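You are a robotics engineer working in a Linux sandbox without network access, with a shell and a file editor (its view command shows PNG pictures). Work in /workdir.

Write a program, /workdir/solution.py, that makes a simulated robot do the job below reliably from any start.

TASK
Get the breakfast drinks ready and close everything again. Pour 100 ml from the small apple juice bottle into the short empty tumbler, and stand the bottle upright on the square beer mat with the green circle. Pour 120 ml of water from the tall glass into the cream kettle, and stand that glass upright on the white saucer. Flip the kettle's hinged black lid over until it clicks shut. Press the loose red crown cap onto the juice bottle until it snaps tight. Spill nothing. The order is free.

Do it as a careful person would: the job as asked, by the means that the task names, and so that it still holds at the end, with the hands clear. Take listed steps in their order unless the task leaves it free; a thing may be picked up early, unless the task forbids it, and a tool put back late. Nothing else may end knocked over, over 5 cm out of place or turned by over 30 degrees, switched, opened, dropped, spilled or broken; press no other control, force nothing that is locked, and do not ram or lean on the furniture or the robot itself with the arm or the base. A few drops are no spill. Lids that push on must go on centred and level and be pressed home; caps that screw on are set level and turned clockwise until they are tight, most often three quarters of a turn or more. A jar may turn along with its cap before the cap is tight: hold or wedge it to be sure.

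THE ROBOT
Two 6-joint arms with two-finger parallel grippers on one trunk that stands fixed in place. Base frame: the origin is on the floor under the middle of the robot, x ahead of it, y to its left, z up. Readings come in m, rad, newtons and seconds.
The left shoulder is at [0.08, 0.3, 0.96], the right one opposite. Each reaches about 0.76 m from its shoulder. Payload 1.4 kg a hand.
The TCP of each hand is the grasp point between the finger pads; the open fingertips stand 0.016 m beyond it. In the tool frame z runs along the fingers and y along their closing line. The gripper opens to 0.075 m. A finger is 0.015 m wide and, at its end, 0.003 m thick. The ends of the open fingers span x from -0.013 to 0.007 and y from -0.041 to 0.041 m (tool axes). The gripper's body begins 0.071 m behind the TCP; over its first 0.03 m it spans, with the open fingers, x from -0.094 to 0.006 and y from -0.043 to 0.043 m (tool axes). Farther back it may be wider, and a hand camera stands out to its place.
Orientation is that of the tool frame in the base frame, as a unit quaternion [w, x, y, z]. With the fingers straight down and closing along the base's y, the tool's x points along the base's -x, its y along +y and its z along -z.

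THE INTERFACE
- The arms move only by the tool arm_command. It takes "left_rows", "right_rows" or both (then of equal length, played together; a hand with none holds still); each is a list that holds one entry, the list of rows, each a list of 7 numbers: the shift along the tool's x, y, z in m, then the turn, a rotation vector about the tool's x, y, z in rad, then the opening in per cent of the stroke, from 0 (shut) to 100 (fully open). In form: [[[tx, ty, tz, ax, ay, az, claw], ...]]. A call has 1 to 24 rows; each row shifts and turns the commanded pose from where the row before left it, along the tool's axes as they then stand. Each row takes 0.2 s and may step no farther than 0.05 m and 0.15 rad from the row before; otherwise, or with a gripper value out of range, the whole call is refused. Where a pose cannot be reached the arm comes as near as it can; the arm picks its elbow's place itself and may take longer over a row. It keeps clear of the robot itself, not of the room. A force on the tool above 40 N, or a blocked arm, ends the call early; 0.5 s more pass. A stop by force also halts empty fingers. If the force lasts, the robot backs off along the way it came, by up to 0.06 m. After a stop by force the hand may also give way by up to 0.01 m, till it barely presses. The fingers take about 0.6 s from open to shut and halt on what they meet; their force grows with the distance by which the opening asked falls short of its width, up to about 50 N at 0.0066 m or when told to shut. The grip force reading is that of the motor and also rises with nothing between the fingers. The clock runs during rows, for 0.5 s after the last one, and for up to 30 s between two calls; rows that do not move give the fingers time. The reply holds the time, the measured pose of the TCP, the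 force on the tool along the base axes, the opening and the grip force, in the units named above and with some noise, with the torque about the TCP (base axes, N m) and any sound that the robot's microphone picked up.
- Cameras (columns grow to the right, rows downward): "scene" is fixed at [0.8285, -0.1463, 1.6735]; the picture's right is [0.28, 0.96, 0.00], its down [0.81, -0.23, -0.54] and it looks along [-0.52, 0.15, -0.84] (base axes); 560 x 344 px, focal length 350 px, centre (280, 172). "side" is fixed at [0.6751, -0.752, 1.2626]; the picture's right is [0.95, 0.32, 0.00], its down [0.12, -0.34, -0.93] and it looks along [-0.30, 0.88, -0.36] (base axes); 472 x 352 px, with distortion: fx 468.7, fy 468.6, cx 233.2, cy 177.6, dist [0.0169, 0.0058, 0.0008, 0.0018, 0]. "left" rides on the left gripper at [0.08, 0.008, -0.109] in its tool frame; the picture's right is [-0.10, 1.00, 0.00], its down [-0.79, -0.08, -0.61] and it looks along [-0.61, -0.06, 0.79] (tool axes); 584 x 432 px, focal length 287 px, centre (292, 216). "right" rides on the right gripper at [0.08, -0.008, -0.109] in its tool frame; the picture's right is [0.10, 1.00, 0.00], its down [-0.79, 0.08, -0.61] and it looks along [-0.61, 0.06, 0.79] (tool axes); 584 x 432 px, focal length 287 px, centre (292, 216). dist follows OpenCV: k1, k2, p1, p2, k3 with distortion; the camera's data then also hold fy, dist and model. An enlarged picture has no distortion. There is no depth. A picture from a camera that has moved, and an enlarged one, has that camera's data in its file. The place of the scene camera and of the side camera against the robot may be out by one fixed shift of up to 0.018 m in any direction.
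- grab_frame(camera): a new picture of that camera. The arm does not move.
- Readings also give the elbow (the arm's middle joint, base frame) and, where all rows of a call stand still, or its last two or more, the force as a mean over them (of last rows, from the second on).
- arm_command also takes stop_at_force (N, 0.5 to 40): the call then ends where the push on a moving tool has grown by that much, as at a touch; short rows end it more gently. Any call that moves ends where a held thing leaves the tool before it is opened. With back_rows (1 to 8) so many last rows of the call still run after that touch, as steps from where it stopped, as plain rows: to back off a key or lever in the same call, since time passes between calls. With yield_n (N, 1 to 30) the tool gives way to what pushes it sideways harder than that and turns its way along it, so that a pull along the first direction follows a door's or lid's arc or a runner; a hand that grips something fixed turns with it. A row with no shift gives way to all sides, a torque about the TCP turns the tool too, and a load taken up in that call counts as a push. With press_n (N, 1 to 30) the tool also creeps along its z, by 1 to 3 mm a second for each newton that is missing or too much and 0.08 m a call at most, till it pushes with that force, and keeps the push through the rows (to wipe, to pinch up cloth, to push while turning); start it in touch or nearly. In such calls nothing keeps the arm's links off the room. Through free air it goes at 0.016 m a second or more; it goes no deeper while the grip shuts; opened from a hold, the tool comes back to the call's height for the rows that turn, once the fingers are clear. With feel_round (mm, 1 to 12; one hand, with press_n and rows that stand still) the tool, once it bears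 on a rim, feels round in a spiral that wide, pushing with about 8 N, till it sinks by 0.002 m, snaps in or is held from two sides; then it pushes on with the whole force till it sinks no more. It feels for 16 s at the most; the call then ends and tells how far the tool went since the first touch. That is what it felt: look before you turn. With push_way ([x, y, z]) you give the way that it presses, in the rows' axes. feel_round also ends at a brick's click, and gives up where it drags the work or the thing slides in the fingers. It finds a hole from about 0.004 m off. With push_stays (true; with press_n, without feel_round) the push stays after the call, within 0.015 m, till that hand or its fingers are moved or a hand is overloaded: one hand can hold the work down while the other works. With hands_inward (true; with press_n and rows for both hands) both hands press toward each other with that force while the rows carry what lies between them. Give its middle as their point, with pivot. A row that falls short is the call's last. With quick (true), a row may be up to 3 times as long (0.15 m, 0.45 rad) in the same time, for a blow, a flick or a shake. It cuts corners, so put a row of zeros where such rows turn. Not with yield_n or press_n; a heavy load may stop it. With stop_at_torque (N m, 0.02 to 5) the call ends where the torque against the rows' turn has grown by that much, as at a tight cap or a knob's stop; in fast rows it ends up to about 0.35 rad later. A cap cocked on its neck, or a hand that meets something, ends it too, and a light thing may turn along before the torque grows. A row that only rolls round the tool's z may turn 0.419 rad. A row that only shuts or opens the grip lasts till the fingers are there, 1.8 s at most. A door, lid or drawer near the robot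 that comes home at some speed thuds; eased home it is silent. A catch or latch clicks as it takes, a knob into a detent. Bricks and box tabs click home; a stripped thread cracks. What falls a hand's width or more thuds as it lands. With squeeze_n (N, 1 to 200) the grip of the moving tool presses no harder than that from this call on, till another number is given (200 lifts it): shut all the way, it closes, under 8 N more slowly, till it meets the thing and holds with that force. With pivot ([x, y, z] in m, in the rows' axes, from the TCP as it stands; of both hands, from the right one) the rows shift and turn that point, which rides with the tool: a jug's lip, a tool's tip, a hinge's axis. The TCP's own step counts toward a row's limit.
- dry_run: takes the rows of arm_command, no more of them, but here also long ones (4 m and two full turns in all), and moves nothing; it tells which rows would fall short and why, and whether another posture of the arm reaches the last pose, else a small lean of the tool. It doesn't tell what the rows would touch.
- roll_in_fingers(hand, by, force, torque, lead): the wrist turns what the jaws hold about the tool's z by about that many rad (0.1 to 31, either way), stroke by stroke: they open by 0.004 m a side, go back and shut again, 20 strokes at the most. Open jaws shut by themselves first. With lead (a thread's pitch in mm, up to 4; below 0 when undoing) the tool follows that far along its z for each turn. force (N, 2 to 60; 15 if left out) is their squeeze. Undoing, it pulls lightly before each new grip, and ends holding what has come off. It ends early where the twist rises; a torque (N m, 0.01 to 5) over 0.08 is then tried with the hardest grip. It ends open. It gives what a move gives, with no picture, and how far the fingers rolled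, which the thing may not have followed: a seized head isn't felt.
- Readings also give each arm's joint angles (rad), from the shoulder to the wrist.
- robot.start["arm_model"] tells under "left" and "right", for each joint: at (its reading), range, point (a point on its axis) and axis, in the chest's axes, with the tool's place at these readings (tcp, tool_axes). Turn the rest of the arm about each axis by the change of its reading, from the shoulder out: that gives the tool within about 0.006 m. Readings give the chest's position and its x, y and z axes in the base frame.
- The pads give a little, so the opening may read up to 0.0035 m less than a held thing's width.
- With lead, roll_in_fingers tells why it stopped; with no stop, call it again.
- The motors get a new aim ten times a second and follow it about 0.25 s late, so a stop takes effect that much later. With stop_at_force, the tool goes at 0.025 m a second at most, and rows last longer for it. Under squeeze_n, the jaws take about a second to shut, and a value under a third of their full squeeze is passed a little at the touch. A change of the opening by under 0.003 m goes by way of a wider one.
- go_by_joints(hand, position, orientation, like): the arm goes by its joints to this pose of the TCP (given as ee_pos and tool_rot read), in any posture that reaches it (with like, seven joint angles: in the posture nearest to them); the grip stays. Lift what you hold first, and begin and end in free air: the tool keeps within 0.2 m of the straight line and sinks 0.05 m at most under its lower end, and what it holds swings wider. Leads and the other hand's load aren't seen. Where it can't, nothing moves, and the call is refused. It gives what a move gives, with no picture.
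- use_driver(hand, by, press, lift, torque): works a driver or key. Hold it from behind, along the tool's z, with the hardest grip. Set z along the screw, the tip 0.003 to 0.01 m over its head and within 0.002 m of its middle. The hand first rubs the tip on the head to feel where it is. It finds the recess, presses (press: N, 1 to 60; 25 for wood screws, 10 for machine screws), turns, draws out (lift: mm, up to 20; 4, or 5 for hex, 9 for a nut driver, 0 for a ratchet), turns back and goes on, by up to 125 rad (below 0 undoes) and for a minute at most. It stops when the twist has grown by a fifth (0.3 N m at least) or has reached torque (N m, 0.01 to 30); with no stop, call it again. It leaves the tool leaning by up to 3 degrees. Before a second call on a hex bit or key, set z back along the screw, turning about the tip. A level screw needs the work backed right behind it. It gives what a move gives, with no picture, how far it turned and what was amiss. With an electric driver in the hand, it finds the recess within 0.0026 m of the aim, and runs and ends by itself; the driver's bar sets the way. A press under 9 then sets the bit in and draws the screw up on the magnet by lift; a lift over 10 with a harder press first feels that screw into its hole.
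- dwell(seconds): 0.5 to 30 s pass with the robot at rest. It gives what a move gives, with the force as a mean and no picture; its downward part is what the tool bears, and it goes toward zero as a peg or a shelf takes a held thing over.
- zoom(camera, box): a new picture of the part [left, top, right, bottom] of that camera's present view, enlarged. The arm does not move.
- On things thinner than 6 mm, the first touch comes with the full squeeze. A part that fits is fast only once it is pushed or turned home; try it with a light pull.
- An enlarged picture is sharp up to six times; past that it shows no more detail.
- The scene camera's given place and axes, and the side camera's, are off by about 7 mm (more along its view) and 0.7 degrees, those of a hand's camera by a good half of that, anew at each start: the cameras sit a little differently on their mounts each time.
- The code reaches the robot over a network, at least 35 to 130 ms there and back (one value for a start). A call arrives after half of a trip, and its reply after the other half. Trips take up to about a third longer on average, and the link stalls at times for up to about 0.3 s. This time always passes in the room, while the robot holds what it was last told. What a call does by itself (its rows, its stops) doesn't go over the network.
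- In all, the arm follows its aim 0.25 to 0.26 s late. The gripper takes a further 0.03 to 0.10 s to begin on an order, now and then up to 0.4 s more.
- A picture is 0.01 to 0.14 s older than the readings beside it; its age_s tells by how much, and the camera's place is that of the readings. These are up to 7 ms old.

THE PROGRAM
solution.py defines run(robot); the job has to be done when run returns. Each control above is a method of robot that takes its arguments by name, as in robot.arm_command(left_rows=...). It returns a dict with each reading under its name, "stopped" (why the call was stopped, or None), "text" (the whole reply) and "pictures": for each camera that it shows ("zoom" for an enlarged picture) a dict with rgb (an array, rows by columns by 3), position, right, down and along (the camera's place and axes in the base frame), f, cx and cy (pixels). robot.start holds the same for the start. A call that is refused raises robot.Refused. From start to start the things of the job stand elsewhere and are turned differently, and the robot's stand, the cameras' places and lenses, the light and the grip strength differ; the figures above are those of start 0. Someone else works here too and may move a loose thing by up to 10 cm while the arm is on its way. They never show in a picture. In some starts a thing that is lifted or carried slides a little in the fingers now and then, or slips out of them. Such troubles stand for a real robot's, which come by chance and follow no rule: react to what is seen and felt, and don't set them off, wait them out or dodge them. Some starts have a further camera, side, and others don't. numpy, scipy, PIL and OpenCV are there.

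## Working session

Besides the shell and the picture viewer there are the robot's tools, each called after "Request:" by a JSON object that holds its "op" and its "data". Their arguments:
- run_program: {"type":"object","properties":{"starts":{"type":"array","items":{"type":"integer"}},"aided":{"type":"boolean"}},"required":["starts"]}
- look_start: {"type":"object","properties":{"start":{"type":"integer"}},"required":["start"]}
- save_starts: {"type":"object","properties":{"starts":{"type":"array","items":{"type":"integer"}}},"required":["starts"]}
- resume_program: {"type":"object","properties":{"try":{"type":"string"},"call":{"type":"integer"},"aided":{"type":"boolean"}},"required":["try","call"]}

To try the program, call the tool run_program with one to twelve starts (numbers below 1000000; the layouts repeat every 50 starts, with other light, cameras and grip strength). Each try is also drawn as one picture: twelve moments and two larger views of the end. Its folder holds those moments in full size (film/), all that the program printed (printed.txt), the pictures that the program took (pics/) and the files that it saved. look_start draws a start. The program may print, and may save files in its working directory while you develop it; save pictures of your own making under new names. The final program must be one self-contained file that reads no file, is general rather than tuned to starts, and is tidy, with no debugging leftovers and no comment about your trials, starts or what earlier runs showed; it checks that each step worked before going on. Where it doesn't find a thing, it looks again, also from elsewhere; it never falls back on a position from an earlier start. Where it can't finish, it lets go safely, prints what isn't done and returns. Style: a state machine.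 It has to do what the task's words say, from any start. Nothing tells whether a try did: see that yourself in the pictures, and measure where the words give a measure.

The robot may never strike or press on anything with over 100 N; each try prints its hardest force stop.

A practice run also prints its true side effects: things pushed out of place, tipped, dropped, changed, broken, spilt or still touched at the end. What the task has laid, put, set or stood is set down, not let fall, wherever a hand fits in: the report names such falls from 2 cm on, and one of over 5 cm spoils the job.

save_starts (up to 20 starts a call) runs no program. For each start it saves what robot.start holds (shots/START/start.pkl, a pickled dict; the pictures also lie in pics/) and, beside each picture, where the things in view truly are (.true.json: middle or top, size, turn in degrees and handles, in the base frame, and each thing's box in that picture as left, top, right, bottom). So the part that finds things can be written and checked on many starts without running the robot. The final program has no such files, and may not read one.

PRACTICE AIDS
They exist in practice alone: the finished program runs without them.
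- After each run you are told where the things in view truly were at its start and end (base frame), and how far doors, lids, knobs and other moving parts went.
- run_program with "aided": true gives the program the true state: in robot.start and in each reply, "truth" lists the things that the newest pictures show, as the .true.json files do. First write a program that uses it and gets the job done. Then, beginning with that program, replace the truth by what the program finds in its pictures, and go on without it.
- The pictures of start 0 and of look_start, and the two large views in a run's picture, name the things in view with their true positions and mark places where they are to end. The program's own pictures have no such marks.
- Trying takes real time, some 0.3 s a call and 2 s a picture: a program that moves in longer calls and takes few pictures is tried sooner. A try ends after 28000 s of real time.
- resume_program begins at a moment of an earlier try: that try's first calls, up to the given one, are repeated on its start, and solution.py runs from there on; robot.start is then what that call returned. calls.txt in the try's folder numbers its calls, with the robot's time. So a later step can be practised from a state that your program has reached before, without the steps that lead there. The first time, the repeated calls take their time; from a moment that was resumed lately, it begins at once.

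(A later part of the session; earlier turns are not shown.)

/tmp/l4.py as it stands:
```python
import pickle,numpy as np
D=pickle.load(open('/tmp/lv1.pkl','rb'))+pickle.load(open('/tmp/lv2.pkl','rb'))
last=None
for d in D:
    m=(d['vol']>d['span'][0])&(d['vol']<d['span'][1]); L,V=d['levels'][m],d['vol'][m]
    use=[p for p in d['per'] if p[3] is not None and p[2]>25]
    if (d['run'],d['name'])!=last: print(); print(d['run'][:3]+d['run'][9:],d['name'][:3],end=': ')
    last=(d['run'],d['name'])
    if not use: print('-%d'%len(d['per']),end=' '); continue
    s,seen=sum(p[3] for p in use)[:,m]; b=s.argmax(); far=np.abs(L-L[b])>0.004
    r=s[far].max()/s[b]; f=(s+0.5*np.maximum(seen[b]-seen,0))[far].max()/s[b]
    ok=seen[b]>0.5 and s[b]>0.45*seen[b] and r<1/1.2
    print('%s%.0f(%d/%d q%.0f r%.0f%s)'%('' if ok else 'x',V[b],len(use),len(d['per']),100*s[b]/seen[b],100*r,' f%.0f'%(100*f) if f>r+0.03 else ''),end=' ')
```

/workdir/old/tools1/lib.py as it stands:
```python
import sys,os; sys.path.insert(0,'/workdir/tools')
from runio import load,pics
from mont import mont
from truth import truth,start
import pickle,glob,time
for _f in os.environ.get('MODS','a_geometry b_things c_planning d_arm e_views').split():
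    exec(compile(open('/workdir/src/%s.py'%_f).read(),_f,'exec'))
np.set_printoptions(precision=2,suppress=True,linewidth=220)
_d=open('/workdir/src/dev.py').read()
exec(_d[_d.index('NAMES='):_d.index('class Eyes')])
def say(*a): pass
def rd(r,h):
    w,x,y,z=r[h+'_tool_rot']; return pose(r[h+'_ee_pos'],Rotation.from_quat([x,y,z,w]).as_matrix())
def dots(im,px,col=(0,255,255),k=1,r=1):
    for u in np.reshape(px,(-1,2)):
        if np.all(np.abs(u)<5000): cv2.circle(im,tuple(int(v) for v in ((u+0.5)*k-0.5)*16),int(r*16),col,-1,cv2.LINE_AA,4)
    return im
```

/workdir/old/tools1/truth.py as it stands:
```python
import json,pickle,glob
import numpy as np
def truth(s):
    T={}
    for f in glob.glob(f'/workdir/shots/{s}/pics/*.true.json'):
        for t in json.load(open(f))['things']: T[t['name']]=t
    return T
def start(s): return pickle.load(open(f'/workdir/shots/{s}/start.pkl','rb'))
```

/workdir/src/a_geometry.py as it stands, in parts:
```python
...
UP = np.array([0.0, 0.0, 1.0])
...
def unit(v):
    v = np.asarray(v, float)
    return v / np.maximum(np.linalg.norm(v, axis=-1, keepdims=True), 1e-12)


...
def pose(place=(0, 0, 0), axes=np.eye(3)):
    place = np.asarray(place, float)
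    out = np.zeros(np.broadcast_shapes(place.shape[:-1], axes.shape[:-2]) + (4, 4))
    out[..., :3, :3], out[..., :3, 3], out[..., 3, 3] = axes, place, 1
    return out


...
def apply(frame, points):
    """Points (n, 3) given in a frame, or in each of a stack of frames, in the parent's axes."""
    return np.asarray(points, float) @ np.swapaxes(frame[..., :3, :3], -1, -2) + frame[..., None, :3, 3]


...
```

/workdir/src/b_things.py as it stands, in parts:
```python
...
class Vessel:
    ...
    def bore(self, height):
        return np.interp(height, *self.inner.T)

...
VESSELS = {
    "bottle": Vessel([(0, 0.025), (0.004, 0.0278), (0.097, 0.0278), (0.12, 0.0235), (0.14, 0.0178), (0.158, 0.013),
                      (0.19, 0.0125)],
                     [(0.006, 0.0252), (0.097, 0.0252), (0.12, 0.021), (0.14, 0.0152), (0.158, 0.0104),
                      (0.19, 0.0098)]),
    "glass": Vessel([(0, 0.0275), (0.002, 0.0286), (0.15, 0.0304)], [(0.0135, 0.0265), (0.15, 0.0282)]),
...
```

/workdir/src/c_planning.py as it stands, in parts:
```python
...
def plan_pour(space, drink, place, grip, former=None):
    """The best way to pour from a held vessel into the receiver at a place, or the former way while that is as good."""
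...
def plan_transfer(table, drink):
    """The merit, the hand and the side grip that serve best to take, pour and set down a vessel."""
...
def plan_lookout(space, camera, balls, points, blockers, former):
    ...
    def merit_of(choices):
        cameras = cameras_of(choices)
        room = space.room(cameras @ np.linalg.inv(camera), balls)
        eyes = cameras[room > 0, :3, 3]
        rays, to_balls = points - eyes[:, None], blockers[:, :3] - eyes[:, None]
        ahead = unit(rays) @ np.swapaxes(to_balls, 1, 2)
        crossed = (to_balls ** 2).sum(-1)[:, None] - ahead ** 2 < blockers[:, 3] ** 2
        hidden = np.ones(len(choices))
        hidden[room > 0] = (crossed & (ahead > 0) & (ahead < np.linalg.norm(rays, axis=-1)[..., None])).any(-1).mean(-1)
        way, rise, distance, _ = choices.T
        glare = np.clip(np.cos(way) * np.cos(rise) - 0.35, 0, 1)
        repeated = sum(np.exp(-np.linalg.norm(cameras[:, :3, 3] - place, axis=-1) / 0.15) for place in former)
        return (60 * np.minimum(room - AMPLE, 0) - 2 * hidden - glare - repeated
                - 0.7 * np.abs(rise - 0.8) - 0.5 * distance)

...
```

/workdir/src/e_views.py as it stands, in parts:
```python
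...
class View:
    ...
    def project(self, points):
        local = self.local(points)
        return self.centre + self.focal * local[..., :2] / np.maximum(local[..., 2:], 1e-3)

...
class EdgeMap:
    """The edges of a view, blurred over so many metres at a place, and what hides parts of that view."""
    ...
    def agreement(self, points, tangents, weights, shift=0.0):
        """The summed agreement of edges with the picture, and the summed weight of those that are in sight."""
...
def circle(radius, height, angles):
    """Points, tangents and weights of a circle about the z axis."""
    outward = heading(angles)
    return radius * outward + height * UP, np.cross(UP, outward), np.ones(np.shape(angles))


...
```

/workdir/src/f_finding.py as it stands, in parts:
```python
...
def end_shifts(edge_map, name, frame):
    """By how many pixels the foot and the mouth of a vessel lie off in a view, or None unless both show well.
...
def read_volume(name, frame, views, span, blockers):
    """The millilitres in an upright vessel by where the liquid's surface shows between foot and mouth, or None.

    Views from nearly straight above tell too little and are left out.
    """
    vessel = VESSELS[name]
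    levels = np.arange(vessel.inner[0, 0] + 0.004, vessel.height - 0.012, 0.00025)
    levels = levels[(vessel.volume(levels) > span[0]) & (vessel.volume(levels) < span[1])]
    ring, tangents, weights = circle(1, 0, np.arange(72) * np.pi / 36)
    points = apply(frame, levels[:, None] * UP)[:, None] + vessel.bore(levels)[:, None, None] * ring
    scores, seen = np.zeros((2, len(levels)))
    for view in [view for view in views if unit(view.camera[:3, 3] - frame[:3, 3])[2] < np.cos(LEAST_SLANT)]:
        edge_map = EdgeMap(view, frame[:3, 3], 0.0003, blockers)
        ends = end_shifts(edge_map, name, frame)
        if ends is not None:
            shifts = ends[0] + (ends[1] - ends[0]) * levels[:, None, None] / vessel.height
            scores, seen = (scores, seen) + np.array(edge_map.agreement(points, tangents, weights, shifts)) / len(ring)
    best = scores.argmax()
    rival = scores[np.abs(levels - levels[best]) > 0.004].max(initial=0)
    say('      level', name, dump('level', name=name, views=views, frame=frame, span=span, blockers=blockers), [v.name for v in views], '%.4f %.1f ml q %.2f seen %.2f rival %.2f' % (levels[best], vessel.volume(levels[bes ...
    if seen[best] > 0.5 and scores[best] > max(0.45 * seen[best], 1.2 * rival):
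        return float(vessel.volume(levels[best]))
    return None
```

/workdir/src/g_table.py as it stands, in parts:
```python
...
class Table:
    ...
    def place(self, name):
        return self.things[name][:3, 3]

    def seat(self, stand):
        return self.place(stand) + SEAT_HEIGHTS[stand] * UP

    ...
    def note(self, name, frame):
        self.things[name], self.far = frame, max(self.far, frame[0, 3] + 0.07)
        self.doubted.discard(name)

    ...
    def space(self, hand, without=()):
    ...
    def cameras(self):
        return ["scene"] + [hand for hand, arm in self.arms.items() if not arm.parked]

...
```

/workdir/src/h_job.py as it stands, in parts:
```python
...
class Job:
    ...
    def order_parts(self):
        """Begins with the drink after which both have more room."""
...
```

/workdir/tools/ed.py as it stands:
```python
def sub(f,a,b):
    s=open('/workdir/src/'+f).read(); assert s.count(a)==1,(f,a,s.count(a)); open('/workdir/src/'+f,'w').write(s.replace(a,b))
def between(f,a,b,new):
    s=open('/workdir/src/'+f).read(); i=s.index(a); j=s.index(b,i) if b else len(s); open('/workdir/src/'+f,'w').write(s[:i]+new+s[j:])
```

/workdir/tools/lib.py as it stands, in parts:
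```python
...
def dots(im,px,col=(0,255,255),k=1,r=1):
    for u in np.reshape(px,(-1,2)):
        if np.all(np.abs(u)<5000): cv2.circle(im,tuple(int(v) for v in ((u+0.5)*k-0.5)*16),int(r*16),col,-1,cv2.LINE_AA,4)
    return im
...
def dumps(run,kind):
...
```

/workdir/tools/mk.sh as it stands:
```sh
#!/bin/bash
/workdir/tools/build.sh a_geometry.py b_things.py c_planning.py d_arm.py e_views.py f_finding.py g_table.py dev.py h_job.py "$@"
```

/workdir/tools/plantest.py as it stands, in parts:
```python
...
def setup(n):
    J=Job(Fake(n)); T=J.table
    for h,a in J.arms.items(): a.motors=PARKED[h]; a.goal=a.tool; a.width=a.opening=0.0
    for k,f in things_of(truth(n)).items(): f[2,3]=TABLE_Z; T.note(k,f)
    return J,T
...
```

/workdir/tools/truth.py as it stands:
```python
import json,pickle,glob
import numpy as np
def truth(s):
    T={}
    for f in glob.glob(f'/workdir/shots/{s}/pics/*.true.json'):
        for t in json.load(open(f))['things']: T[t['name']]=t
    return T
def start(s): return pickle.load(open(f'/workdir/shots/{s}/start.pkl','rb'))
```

```bash
cd /workdir; python3 - <<'E'
exec(open('tools/ed.py').read())
sub('f_finding.py',"""    rival = scores[np.abs(levels - levels[best]) > 0.004].max(initial=0)
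""","""    rival = (scores + np.maximum(seen[best] - seen, 0) / 2)[np.abs(levels - levels[best]) > 0.004].max(initial=0)
""")
sub('f_finding.py',"""    Views from nearly straight above tell too little and are left out.
""","""    Views from nearly straight above are left out. A rival level gets the benefit of the doubt where it is hidden.
""")
sub('c_planning.py',"""        hidden = np.ones(len(choices))
        hidden[room > 0] = (crossed & (ahead > 0) & (ahead < np.linalg.norm(rays, axis=-1)[..., None])).any(-1).mean(-1)
""","""        covered = (crossed & (ahead > 0) & (ahead < np.linalg.norm(rays, axis=-1)[..., None])).any(-1)
        local = rays @ cameras[room > 0, :3, :3]
        hidden = np.ones(len(choices))
        hidden[room > 0] = (covered | (np.abs(local[..., :2]) > [0.95, 0.7] * local[..., 2:]).any(-1)).mean(-1)
""")
E
cat tools/plantest.py
```

```text
exec(open('/workdir/tools/lib.py').read())
class Fake:
    def __init__(s,n): s.start=start(n)
def setup(n):
    J=Job(Fake(n)); T=J.table
    for h,a in J.arms.items(): a.motors=PARKED[h]; a.goal=a.tool; a.width=a.opening=0.0
    for k,f in things_of(truth(n)).items(): f[2,3]=TABLE_Z; T.note(k,f)
    return J,T
def leg(T,h,a,b,balls,load=NO_BALLS):
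    sp=T.space(h); p=sp.route(a,b,balls,load)
    return 'NONE' if p is None else '%d'%(sp.room(p,balls,load).min()*1e3)
if __name__=='__main__':
  for n in range(int(sys.argv[1]),35,int(sys.argv[2])):
    t0=time.time(); J,T=setup(n); J.order_parts(); line='%2d'%n
    for part in J.to_do[1:]:
        if part in J.drinks:
            d=J.drinks[part]; m,h,g=plan_transfer(T,d); park=J.arms[h].goal
            t1,a1,m1=plan_stand(T.space(h,[part]),part,T.place(part),g); r=[leg(T,h,park,shifted(t1,a1),hand_balls())]; T.things.pop(part)
            P=plan_pour(T.space(h),d,T.place(d.receiver),g); m2=P.merit; up=(P.vessel_pose(np.zeros(1))@np.linalg.inv(g))[0]
            t3,a3,m3=plan_stand(T.space(h,[d.stand]),part,T.seat(d.stand),g); hb,ld=hand_balls(0.06),balls_in_hand(part,g)
            r+=[leg(T,h,shifted(t1,HOVER*UP),up,hb,ld),leg(T,h,up,shifted(t3,HOVER*UP),hb,ld)]; T.note(part,pose(T.seat(d.stand))); r.append(leg(T,h,shifted(t3,a3),park,hand_balls()))
            line+=' | %s%s p%2.0f %2.0f %2.0f %2.0f t%4.0f g%3.0f [%s]'%(part[0],h[0],np.degrees(np.arcsin(-g[2,2])),m1*1e3,m2*1e3,m3*1e3,np.degrees(P.turn),P.gap*1e3,' '.join(r))
        elif part=='cap':
            m,h,g=plan_capping(T); (t1,m1),(t2,m2)=plan_cap(T.space(h,['cap']),T.place('cap'),g),plan_cap(T.space(h,['cap','bottle']),T.place('bottle')+0.19*UP,g); park=J.arms[h].goal; hb=hand_balls(0.05)
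            r=[leg(T,h,park,shifted(t1,0.05*UP),hb)]; T.things.pop('cap'); r+=[leg(T,h,shifted(t1,0.05*UP),shifted(t2,0.045*UP),hb),leg(T,h,shifted(t2,0.04*UP),park,hb)]
            line+=' | c%s p%2.0f %2.0f %2.0f [%s]'%(h[0],np.degrees(np.arccos(-g[2,2])),m1*1e3,m2*1e3,' '.join(r))
        else:
            K=T.things['kettle']; c,m,h=max([(*plan_lid(T.space(h,['lid']),K),h) for h in SIDE],key=lambda x:x[1]); park=J.arms[h].goal
            r=[leg(T,h,park,lid_stroke(K,c,LID_BEHIND),hand_balls(0))]; T.lid_angle=0.0; r.append(leg(T,h,lid_stroke(K,c,rad(70)),park,hand_balls(0)))
            line+=' | l%s %2.0f [%s]'%(h[0],m*1e3,' '.join(r))
    print(line,'%.0fs'%(time.time()-t0),flush=True)
```

```bash
cd /workdir; grep -h "grip glass" runs/058_*/out.txt | cut -c1-110 | awk '{print $5,$7,$9,$11,$(NF-1),$NF}' | tr '\n' ';'; cat > tools/pourtest.py <<'E'
exec(open('/workdir/tools/plantest.py').read().split("if __name__")[0])
for n in (range(int(sys.argv[1]),35,int(sys.argv[2])) if len(sys.argv)==3 else map(int,sys.argv[1:])):
    J,T=setup(n); J.order_parts(); line='%2d'%n
    for part in J.to_do[1:]:
        if part in J.drinks:
            d=J.drinks[part]; m,h,g=plan_transfer(T,d); T.things.pop(part)
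            P=plan_pour(T.space(h),d,T.place(d.receiver),g); T.note(part,pose(T.seat(d.stand)))
            line+=' | %s%s p%2.0f h%3.0f m%3.0f/%3.0f w%4.0f t%4.0f g%3.0f hw%3.0f'%(part[0],h[0],np.degrees(np.arcsin(-g[2,2])),1e3*np.linalg.inv(g)[2,3],m*1e3,P.merit*1e3,np.degrees(P.way),np.degrees(P.turn),P.gap*1e3,-P.aside*np.sin(P.turn)*1e3)
        elif part=='lid': T.lid_angle=0.0
    print(line,flush=True)
E
(OMP_NUM_THREADS=1 python3 tools/pourtest.py 0 2 > /tmp/p0.txt & OMP_NUM_THREADS=1 python3 tools/pourtest.py 1 2 > /tmp/p1.txt; wait); sort -n /tmp/p0.txt /tmp/p1.txt
```

```text
0 0 0.48 0.63 'tilt 0.3/0'];2 0 0.52 0.67 'tilt 1.9/1'];0 0 0.55 0.71 'tilt 1.9/2'];2 0 0.52 0.68 'tilt 1.0/1'];0 0 0.56 0.71 'tilt 2.1/2'];0 0 0.68 0.91 'tilt 0.1/0'];2 0 0.37 0.91 'tilt 1.4/1'];2 0 0.37 0.89 'tilt 2.0/1'];0 0 0.62 0.89 'tilt 0.6/1'];0 0 0.68 0.91 'tilt 0.3/1'];-2 0 0.62 0.95 'tilt 2.4/3'];-2 0 0.66 0.95 'tilt 0.9/1'];-2 0 0.63 0.93 'tilt 0.3/1'];0 0 0.68 0.92 'tilt 0.2/0'];0 0 0.69 0.92 'tilt 0.9/2'];0 0 0.69 0.92 'tilt 0.9/2'];0 0 0.61 0.94 'tilt 0.3/1'];0 0 0.63 0.90 'tilt 0.6/1'];0 0 0.33 0.94 'tilt 0.5/2'];0 0 0.33 0.93 'tilt 0.7/2'];-4 0 0.66 0.87 'tilt 4.3/4'];0 0 0.71 0.90 'tilt 0.4/1'];0 0 0.51 0.95 'tilt 1.0/2'];0 0 0.51 0.95 'tilt 1.1/1'];0 0 0.66 0.89 'tilt 0.2/0']; 0 | gr p10 h109 m 23/ 22 w -99 t  73 g144 hw -3 | br p21 h 80 m 25/ 34 w 138 t -72 g 50 hw -1
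 1 | gl p10 h109 m 29/ 28 w  52 t -73 g 66 hw  4 | br p21 h 80 m 25/ 33 w -39 t  73 g 54 hw -2
 2 | bl p21 h 80 m 23/ 35 w 111 t -72 g 51 hw -2 | gr p10 h109 m 31/ 31 w 115 t -74 g 56 hw -4
 3 | gr p10 h109 m 24/ 22 w -73 t  72 g150 hw -7 | bl p21 h 80 m 24/ 34 w -96 t  72 g 49 hw -0
 4 | gl p10 h109 m 29/ 28 w-120 t  73 g 70 hw  2 | bl p21 h 80 m 25/ 31 w -68 t  73 g 52 hw  1
 5 | gr p10 h109 m 24/ 23 w 105 t -73 g139 hw -4 | bl p21 h 80 m 25/ 33 w  72 t -72 g 53 hw -1
 6 | bl p21 h 80 m 25/ 33 w  94 t -72 g 49 hw -2 | gr p10 h109 m 25/ 24 w 109 t -72 g130 hw -4
 7 | gr p10 h109 m 23/ 22 w  99 t -73 g147 hw-10 | bl p21 h 80 m 23/ 29 w -83 t  75 g 50 hw  3
 8 | bl p21 h 80 m 25/ 34 w-101 t  72 g 50 hw -1 | gr p10 h109 m 33/ 33 w 123 t -73 g 57 hw -4
 9 | gr p10 h109 m 29/ 28 w -36 t  73 g 76 hw -5 | bl p21 h 80 m 26/ 33 w -76 t  73 g 52 hw -1
10 | gr p10 h109 m 29/ 28 w -33 t  73 g 80 hw -6 | br p21 h 80 m 25/ 31 w -28 t  73 g 50 hw -2
11 | gl p10 h109 m 30/ 30 w  26 t -74 g 56 hw -2 | bl p21 h 80 m 24/ 34 w -94 t  73 g 51 hw -1
12 | bl p21 h 80 m 20/ 35 w -98 t  73 g 50 hw -3 | gr p10 h109 m 29/ 29 w -38 t  72 g 72 hw -5
13 | gl p10 h109 m 31/ 31 w  24 t -72 g 57 hw -3 | bl p21 h 80 m 20/ 33 w -90 t  72 g 53 hw -1
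14 | gl p10 h109 m 29/ 28 w  63 t -74 g 60 hw  2 | br p21 h 80 m 25/ 33 w -24 t  72 g 52 hw -2
15 | bl p21 h 80 m 24/ 33 w -78 t  72 g 50 hw -1 | gr p10 h109 m 31/ 31 w -51 t  73 g 58 hw -5
16 | gr p10 h109 m 23/ 21 w 117 t -72 g146 hw -2 | bl p21 h 80 m 23/ 34 w -97 t  73 g 50 hw -1
17 | gl p10 h109 m 30/ 29 w  32 t -72 g 58 hw  3 | bl p21 h 80 m 23/ 32 w -84 t  71 g 49 hw -0
18 | bl p21 h 80 m 25/ 33 w -81 t  73 g 51 hw -1 | gr p10 h109 m 22/ 21 w  89 t -72 g148 hw -6
19 | gl p15 h 94 m 29/ 29 w  20 t -71 g 54 hw -5 | br p15 h 83 m 21/ 30 w -22 t  75 g 60 hw -2
20 | bl p21 h 80 m 22/ 34 w-108 t  73 g 51 hw -2 | gl p10 h109 m 22/ 20 w-116 t  70 g 68 hw 14
21 | gr p15 h 94 m 20/ 28 w -41 t  71 g 59 hw  1 | bl p21 h 80 m 25/ 33 w -82 t  72 g 53 hw -2
22 | gl p10 h109 m 31/ 30 w  32 t -73 g 57 hw -2 | bl p21 h 80 m 23/ 34 w -98 t  72 g 50 hw -1
23 | gr p10 h109 m 22/ 21 w -72 t  73 g150 hw-11 | br p21 h 80 m 26/ 33 w -49 t  73 g 52 hw -4
24 | gl p10 h109 m 25/ 23 w  46 t -74 g121 hw -2 | br p21 h 80 m 24/ 32 w -15 t  73 g 51 hw -3
25 | gl p10 h109 m 32/ 31 w  23 t -72 g 61 hw -4 | br p21 h 80 m 24/ 33 w -34 t  72 g 50 hw -3
26 | bl p21 h 80 m 24/ 33 w  91 t -72 g 53 hw -6 | gr p25 h 93 m 17/ 17 w -70 t  67 g152 hw -4
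27 | gr p10 h109 m 24/ 24 w 115 t -71 g131 hw -5 | bl p21 h 80 m 23/ 33 w  81 t -71 g 51 hw -6
28 | bl p21 h 80 m 24/ 34 w -92 t  72 g 53 hw -3 | gr p10 h109 m 30/ 30 w -60 t  73 g 61 hw -3
29 | bl p21 h 80 m 18/ 35 w-101 t  73 g 51 hw -1 | gr p20 h 78 m 18/ 20 w 111 t -73 g150 hw -6
30 | gl p10 h109 m 31/ 31 w  18 t -73 g 57 hw -5 | bl p21 h 80 m 23/ 33 w  86 t -73 g 52 hw -6
31 | bl p21 h 80 m 24/ 34 w -97 t  72 g 52 hw -3 | gl p10 h109 m 23/ 21 w-124 t  73 g141 hw -3
32 | gr p10 h109 m 29/ 29 w-107 t  71 g 72 hw -3 | bl p21 h 80 m 24/ 34 w-108 t  72 g 50 hw  1
33 | bl p21 h 80 m 24/ 33 w  84 t -73 g 51 hw -3 | gr p10 h109 m 27/ 26 w -84 t  72 g 57 hw  5
34 | bl p21 h 80 m -6/ 34 w 107 t -72 g 49 hw -1 | gr p15 h 94 m 21/ 21 w 100 t -72 g149 hw -7
```

```bash
cd /workdir; python3 /tmp/l4.py | grep " bot:" | cut -c1-200; grep -E "level|lookout|TROUBLE" runs/048_start118/out.txt | head -24 | cut -c1-170
```

```text
047101 bot: 219(1/2 q64 r64) 
047106 bot: 220(2/2 q59 r52) 
047109 bot: 220(2/2 q63 r44) 
047112 bot: 221(1/2 q51 r66) 
047114 bot: 220(1/2 q63 r62) 
047115 bot: 220(2/2 q57 r36) 
047116 bot: 220(2/2 q52 r51) 
047117 bot: 219(2/2 q61 r29) 
047119 bot: 219(2/2 q60 r54) 
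047120 bot: 220(2/2 q57 r37) 
047121 bot: 218(1/2 q57 r45) 
047122 bot: 218(1/2 q62 r47) 
057101 bot: 218(2/2 q62 r49) 
057104 bot: 220(1/2 q55 r45) 
057105 bot: 220(1/2 q68 r59) 
057108 bot: 220(1/2 q58 r59) 
057111 bot: 218(2/2 q54 r43) 
057118 bot: x214(2/2 q43 r79) x214(2/3 q43 r79) 214(3/4 q49 r67) 
057119 bot: 219(2/2 q60 r54) 
057120 bot: 220(2/2 q58 r39) 
057132 bot: 220(2/2 q59 r46) 
048101 bot: 218(1/2 q65 r63) 
048103 bot: 221(2/2 q53 r75) 
048105 bot: 218(1/2 q63 r65) 
048118 bot: x214(2/2 q46 r84) x214(2/3 q46 r84) x217(3/4 q43 r57) x214(2/2 q42 r82) x214(2/3 q42 r82) x218(3/4 q42 r78) x215(2/2 q44 r71) x215(2/3 q44 r71) 214(3/4 q48 r70) 
048119 bot: 219(2/2 q65 r48) 
048123 bot: 219(1/2 q59 r39) 
048124 bot: 220(2/2 q56 r47) 
048126 bot: 221(2/2 q65 r49) 
048127 bot: 219(1/2 q59 r38) 
048129 bot: 219(2/2 q64 r37) 
048131 bot: 220(2/2 q65 r31) 
048132 bot: 220(2/2 q60 r47) 
058101 bot: 218(1/2 q65 r64) 
058124 bot: 220(2/2 q63 r38) 
058132 bot: 220(2/2 q61 r50) 
05851 bot: -2 -3 219(1/4 q72 r47) 
05874 bot: 217(1/2 q70 r49) 
05882 bot: 218(2/2 q47 r47) 
[36]    lookout bottle left merit -0.13 [0.6421 0.122  0.9455]
[39]       level bottle  ['scene', 'left'] 0.1160 214.5 ml q 0.46 seen 2.00 rival 0.84
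[39]    lookout bottle right merit -0.39 [0.6074 0.0163 0.9993]
[44]       level bottle  ['scene', 'left', 'right'] 0.1160 214.5 ml q 0.46 seen 2.00 rival 0.84
[44]    lookout bottle left merit -0.50 [0.5334 0.28   1.1428]
[47]       level bottle  ['scene', 'left', 'right', 'left'] 0.1178 217.0 ml q 0.43 seen 3.00 rival 0.57
[47] TROUBLE Trouble('the level in the bottle is not to be seen') 
[79]    lookout bottle left merit -0.13 [0.6414 0.1276 0.9414]
[82]       level bottle  ['scene', 'left'] 0.1155 213.7 ml q 0.42 seen 2.00 rival 0.82
[82]    lookout bottle right merit -0.40 [0.6076 0.0161 1.0021]
[87]       level bottle  ['scene', 'left', 'right'] 0.1155 213.7 ml q 0.42 seen 2.00 rival 0.82
[87]    lookout bottle left merit -0.50 [0.5167 0.3021 1.1581]
[90]       level bottle  ['scene', 'left', 'right', 'left'] 0.1188 218.5 ml q 0.42 seen 3.00 rival 0.78
[90] TROUBLE Trouble('the level in the bottle is not to be seen') 
[122]    lookout bottle left merit -0.13 [0.6419 0.1228 0.9455]
[125]       level bottle  ['scene', 'left'] 0.1163 214.8 ml q 0.44 seen 2.00 rival 0.71
[125]    lookout bottle right merit -0.41 [0.5999 0.0132 1.0085]
[130]       level bottle  ['scene', 'left', 'right'] 0.1163 214.8 ml q 0.44 seen 2.00 rival 0.71
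[130]    lookout bottle left merit -0.50 [0.5557 0.2636 1.1223]
[133]       level bottle  ['scene', 'left', 'right', 'left'] 0.1158 214.1 ml q 0.48 seen 3.00 rival 0.70
[134]    lookout glass right merit -0.13 [0.4466 0.0243 0.9401]
[137]       level glass  ['scene', 'right'] 0.0990 196.3 ml q 0.82 seen 2.00 rival 0.26
[175]       level glass  ['scene'] 0.0595 103.7 ml q 0.72 seen 1.00 rival 0.09
[194]       level glass  ['scene'] 0.0468 74.5 ml q 0.69 seen 1.00 rival 0.25
```

```bash
cd /workdir; cat > /tmp/l5.py <<'E'
exec(open('/workdir/tools/lib.py').read())
from PIL import Image
run=sys.argv[1]
e=list(dumps(run,'level'))[int(sys.argv[2])]
name,frame,views,blockers=e['name'],e['frame'],e['views'],e['blockers']
vessel=VESSELS[name]
levels = np.arange(0.105, 0.135, 0.001)
ring, tangents, weights = circle(1, 0, np.arange(72) * np.pi / 36)
points = apply(frame, levels[:, None] * UP)[:, None] + vessel.bore(levels)[:, None, None] * ring
ims=[]
print(levels*1e3)
for view in views:
    em=EdgeMap(view, frame[:3, 3], 0.0003, blockers)
    ends=end_shifts(em,name,frame)
    print(view.name,'slant',np.degrees(np.arccos(unit(view.camera[:3, 3] - frame[:3, 3])[2])).round(),ends)
    k=2
    im=cv2.resize(view.rgb,None,fx=k,fy=k)
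    if ends is not None:
        shifts = ends[0] + (ends[1] - ends[0]) * levels[:, None, None] / vessel.height
        s,seen=np.array(em.agreement(points, tangents, weights, shifts)) / len(ring)
        print(s)
        j=np.argmax(s); dots(im,(view.project(points[j])+shifts[j])[::3],k=k)
        dots(im,(view.project(apply(frame,ring*vessel.inner[0,1]+UP*vessel.inner[0,0]))+ends[0])[::3],(255,0,0),k=k)
        dots(im,(view.project(apply(frame,ring*vessel.mouth+UP*vessel.height))+ends[1])[::3],(255,0,0),k=k)
    c=(view.project(frame[:3,3]+0.095*UP)*k).astype(int); x0=max(0,c[0]-230)
    ims.append(im[:,x0:x0+460])
H=max(i.shape[0] for i in ims)
ims=[np.pad(i,((0,H-i.shape[0]),(0,0),(0,0))) for i in ims]
Image.fromarray(np.hstack(ims)).save('/workdir/view/m.png')
E
OMP_NUM_THREADS=1 python3 /tmp/l5.py 048_start118 2
```

```text
[105. 106. 107. 108. 109. 110. 111. 112. 113. 114. 115. 116. 117. 118. 119. 120. 121. 122. 123. 124. 125. 126. 127. 128. 129. 130. 131. 132. 133. 134. 135.]
scene slant 44.0 [array([2.16, 3.5 ]), array([-1.17,  0.9 ])]
[-0.01  0.    0.02  0.01  0.02  0.03  0.05  0.08  0.07  0.1   0.19  0.3   0.35  0.41  0.48  0.56  0.42  0.29  0.21  0.14  0.08  0.05  0.04  0.06  0.09  0.09  0.1   0.12  0.13  0.15  0.12]
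left slant 32.0 [array([15.35,  3.42]), array([10.43, -1.06])]
[0.02 0.07 0.08 0.1  0.15 0.2  0.26 0.28 0.3  0.39 0.52 0.62 0.5  0.35 0.24 0.21 0.09 0.11 0.12 0.1  0.07 0.09 0.09 0.07 0.06 0.09 0.13 0.15 0.15 0.11 0.1 ]
right slant 28.0 None
left slant 38.0 [array([2.2 , 3.73]), array([2.65, 1.96])]
[0.06 0.07 0.07 0.08 0.14 0.14 0.13 0.16 0.17 0.21 0.26 0.29 0.38 0.54 0.52 0.5  0.39 0.29 0.19 0.17 0.1  0.08 0.09 0.09 0.07 0.02 0.05 0.08 0.1  0.11 0.11]
```

View /workdir/view/m.png

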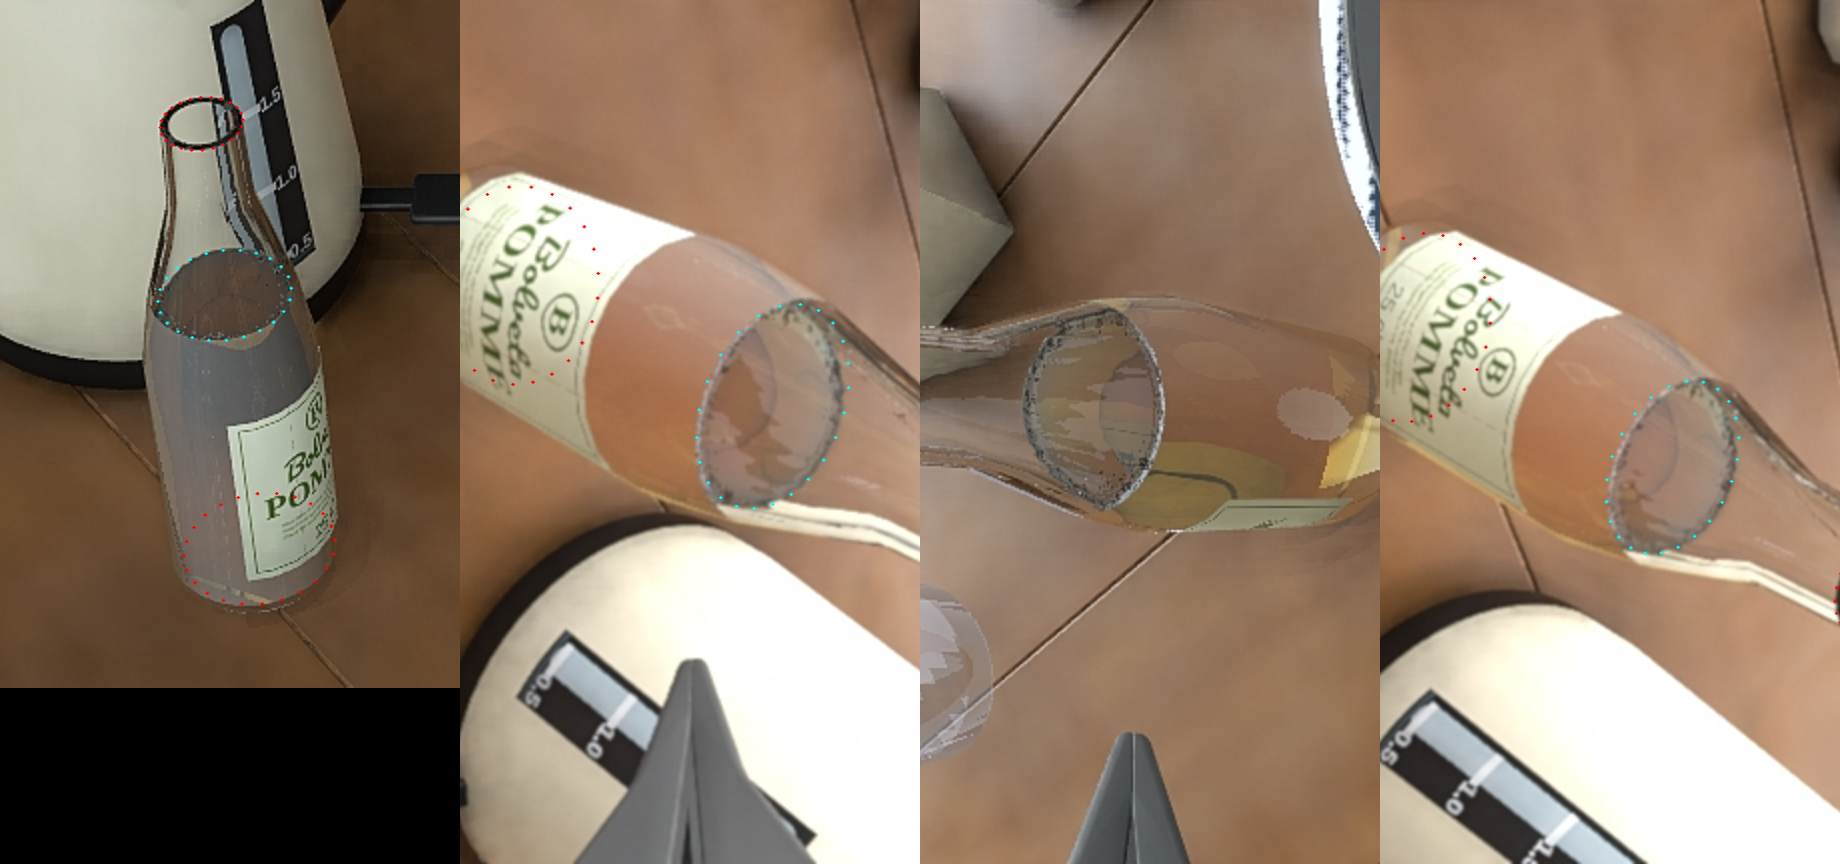

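```bash
cd /workdir; python3 - <<'E'
exec(open('tools/ed.py').read())
sub('f_finding.py',"max(0.45 * seen[best], 1.2 * rival)","max(0.1 + 0.35 * seen[best], 1.2 * rival)")
E
tools/mk.sh; cat /tmp/k2.py
```

```text
exec(open('/workdir/tools/lib.py').read())
from PIL import Image
import glob
ims=[]
for pat in sys.argv[1:]:
  for r in sorted(glob.glob('/workdir/runs/'+pat)):
    run=r.split('/')[-1]; L=open(r+'/out.txt').read().split('\n')
    pulses=[i for i,l in enumerate(L) if 'PULSE glass' in l]
    if not pulses: continue
    plan=[l for l in L[:pulses[0]] if 'pour plan' in l][-1]; last=int(L[pulses[-1]][1:L[pulses[-1]].index(']')])
    E=[e for e in dumps(run,'locate') if e['name']=='kettle' and e['call']>last]
    if not E: continue
    e=E[min(1,len(E)-1)]; v=e['views'][0]; im=cv2.resize(v.rgb[:,80:480],(380,327)); cv2.putText(im,'%s %s'%(run[4:],plan[plan.index('turn')+5:]),(5,20),0,0.5,(0,0,255),2); ims.append(im)
ims+=[ims[0]*0]*(-len(ims)%4)
Image.fromarray(np.vstack([np.hstack(ims[k:k+4]) for k in range(0,len(ims),4)])).save('/workdir/view/m.png')
```

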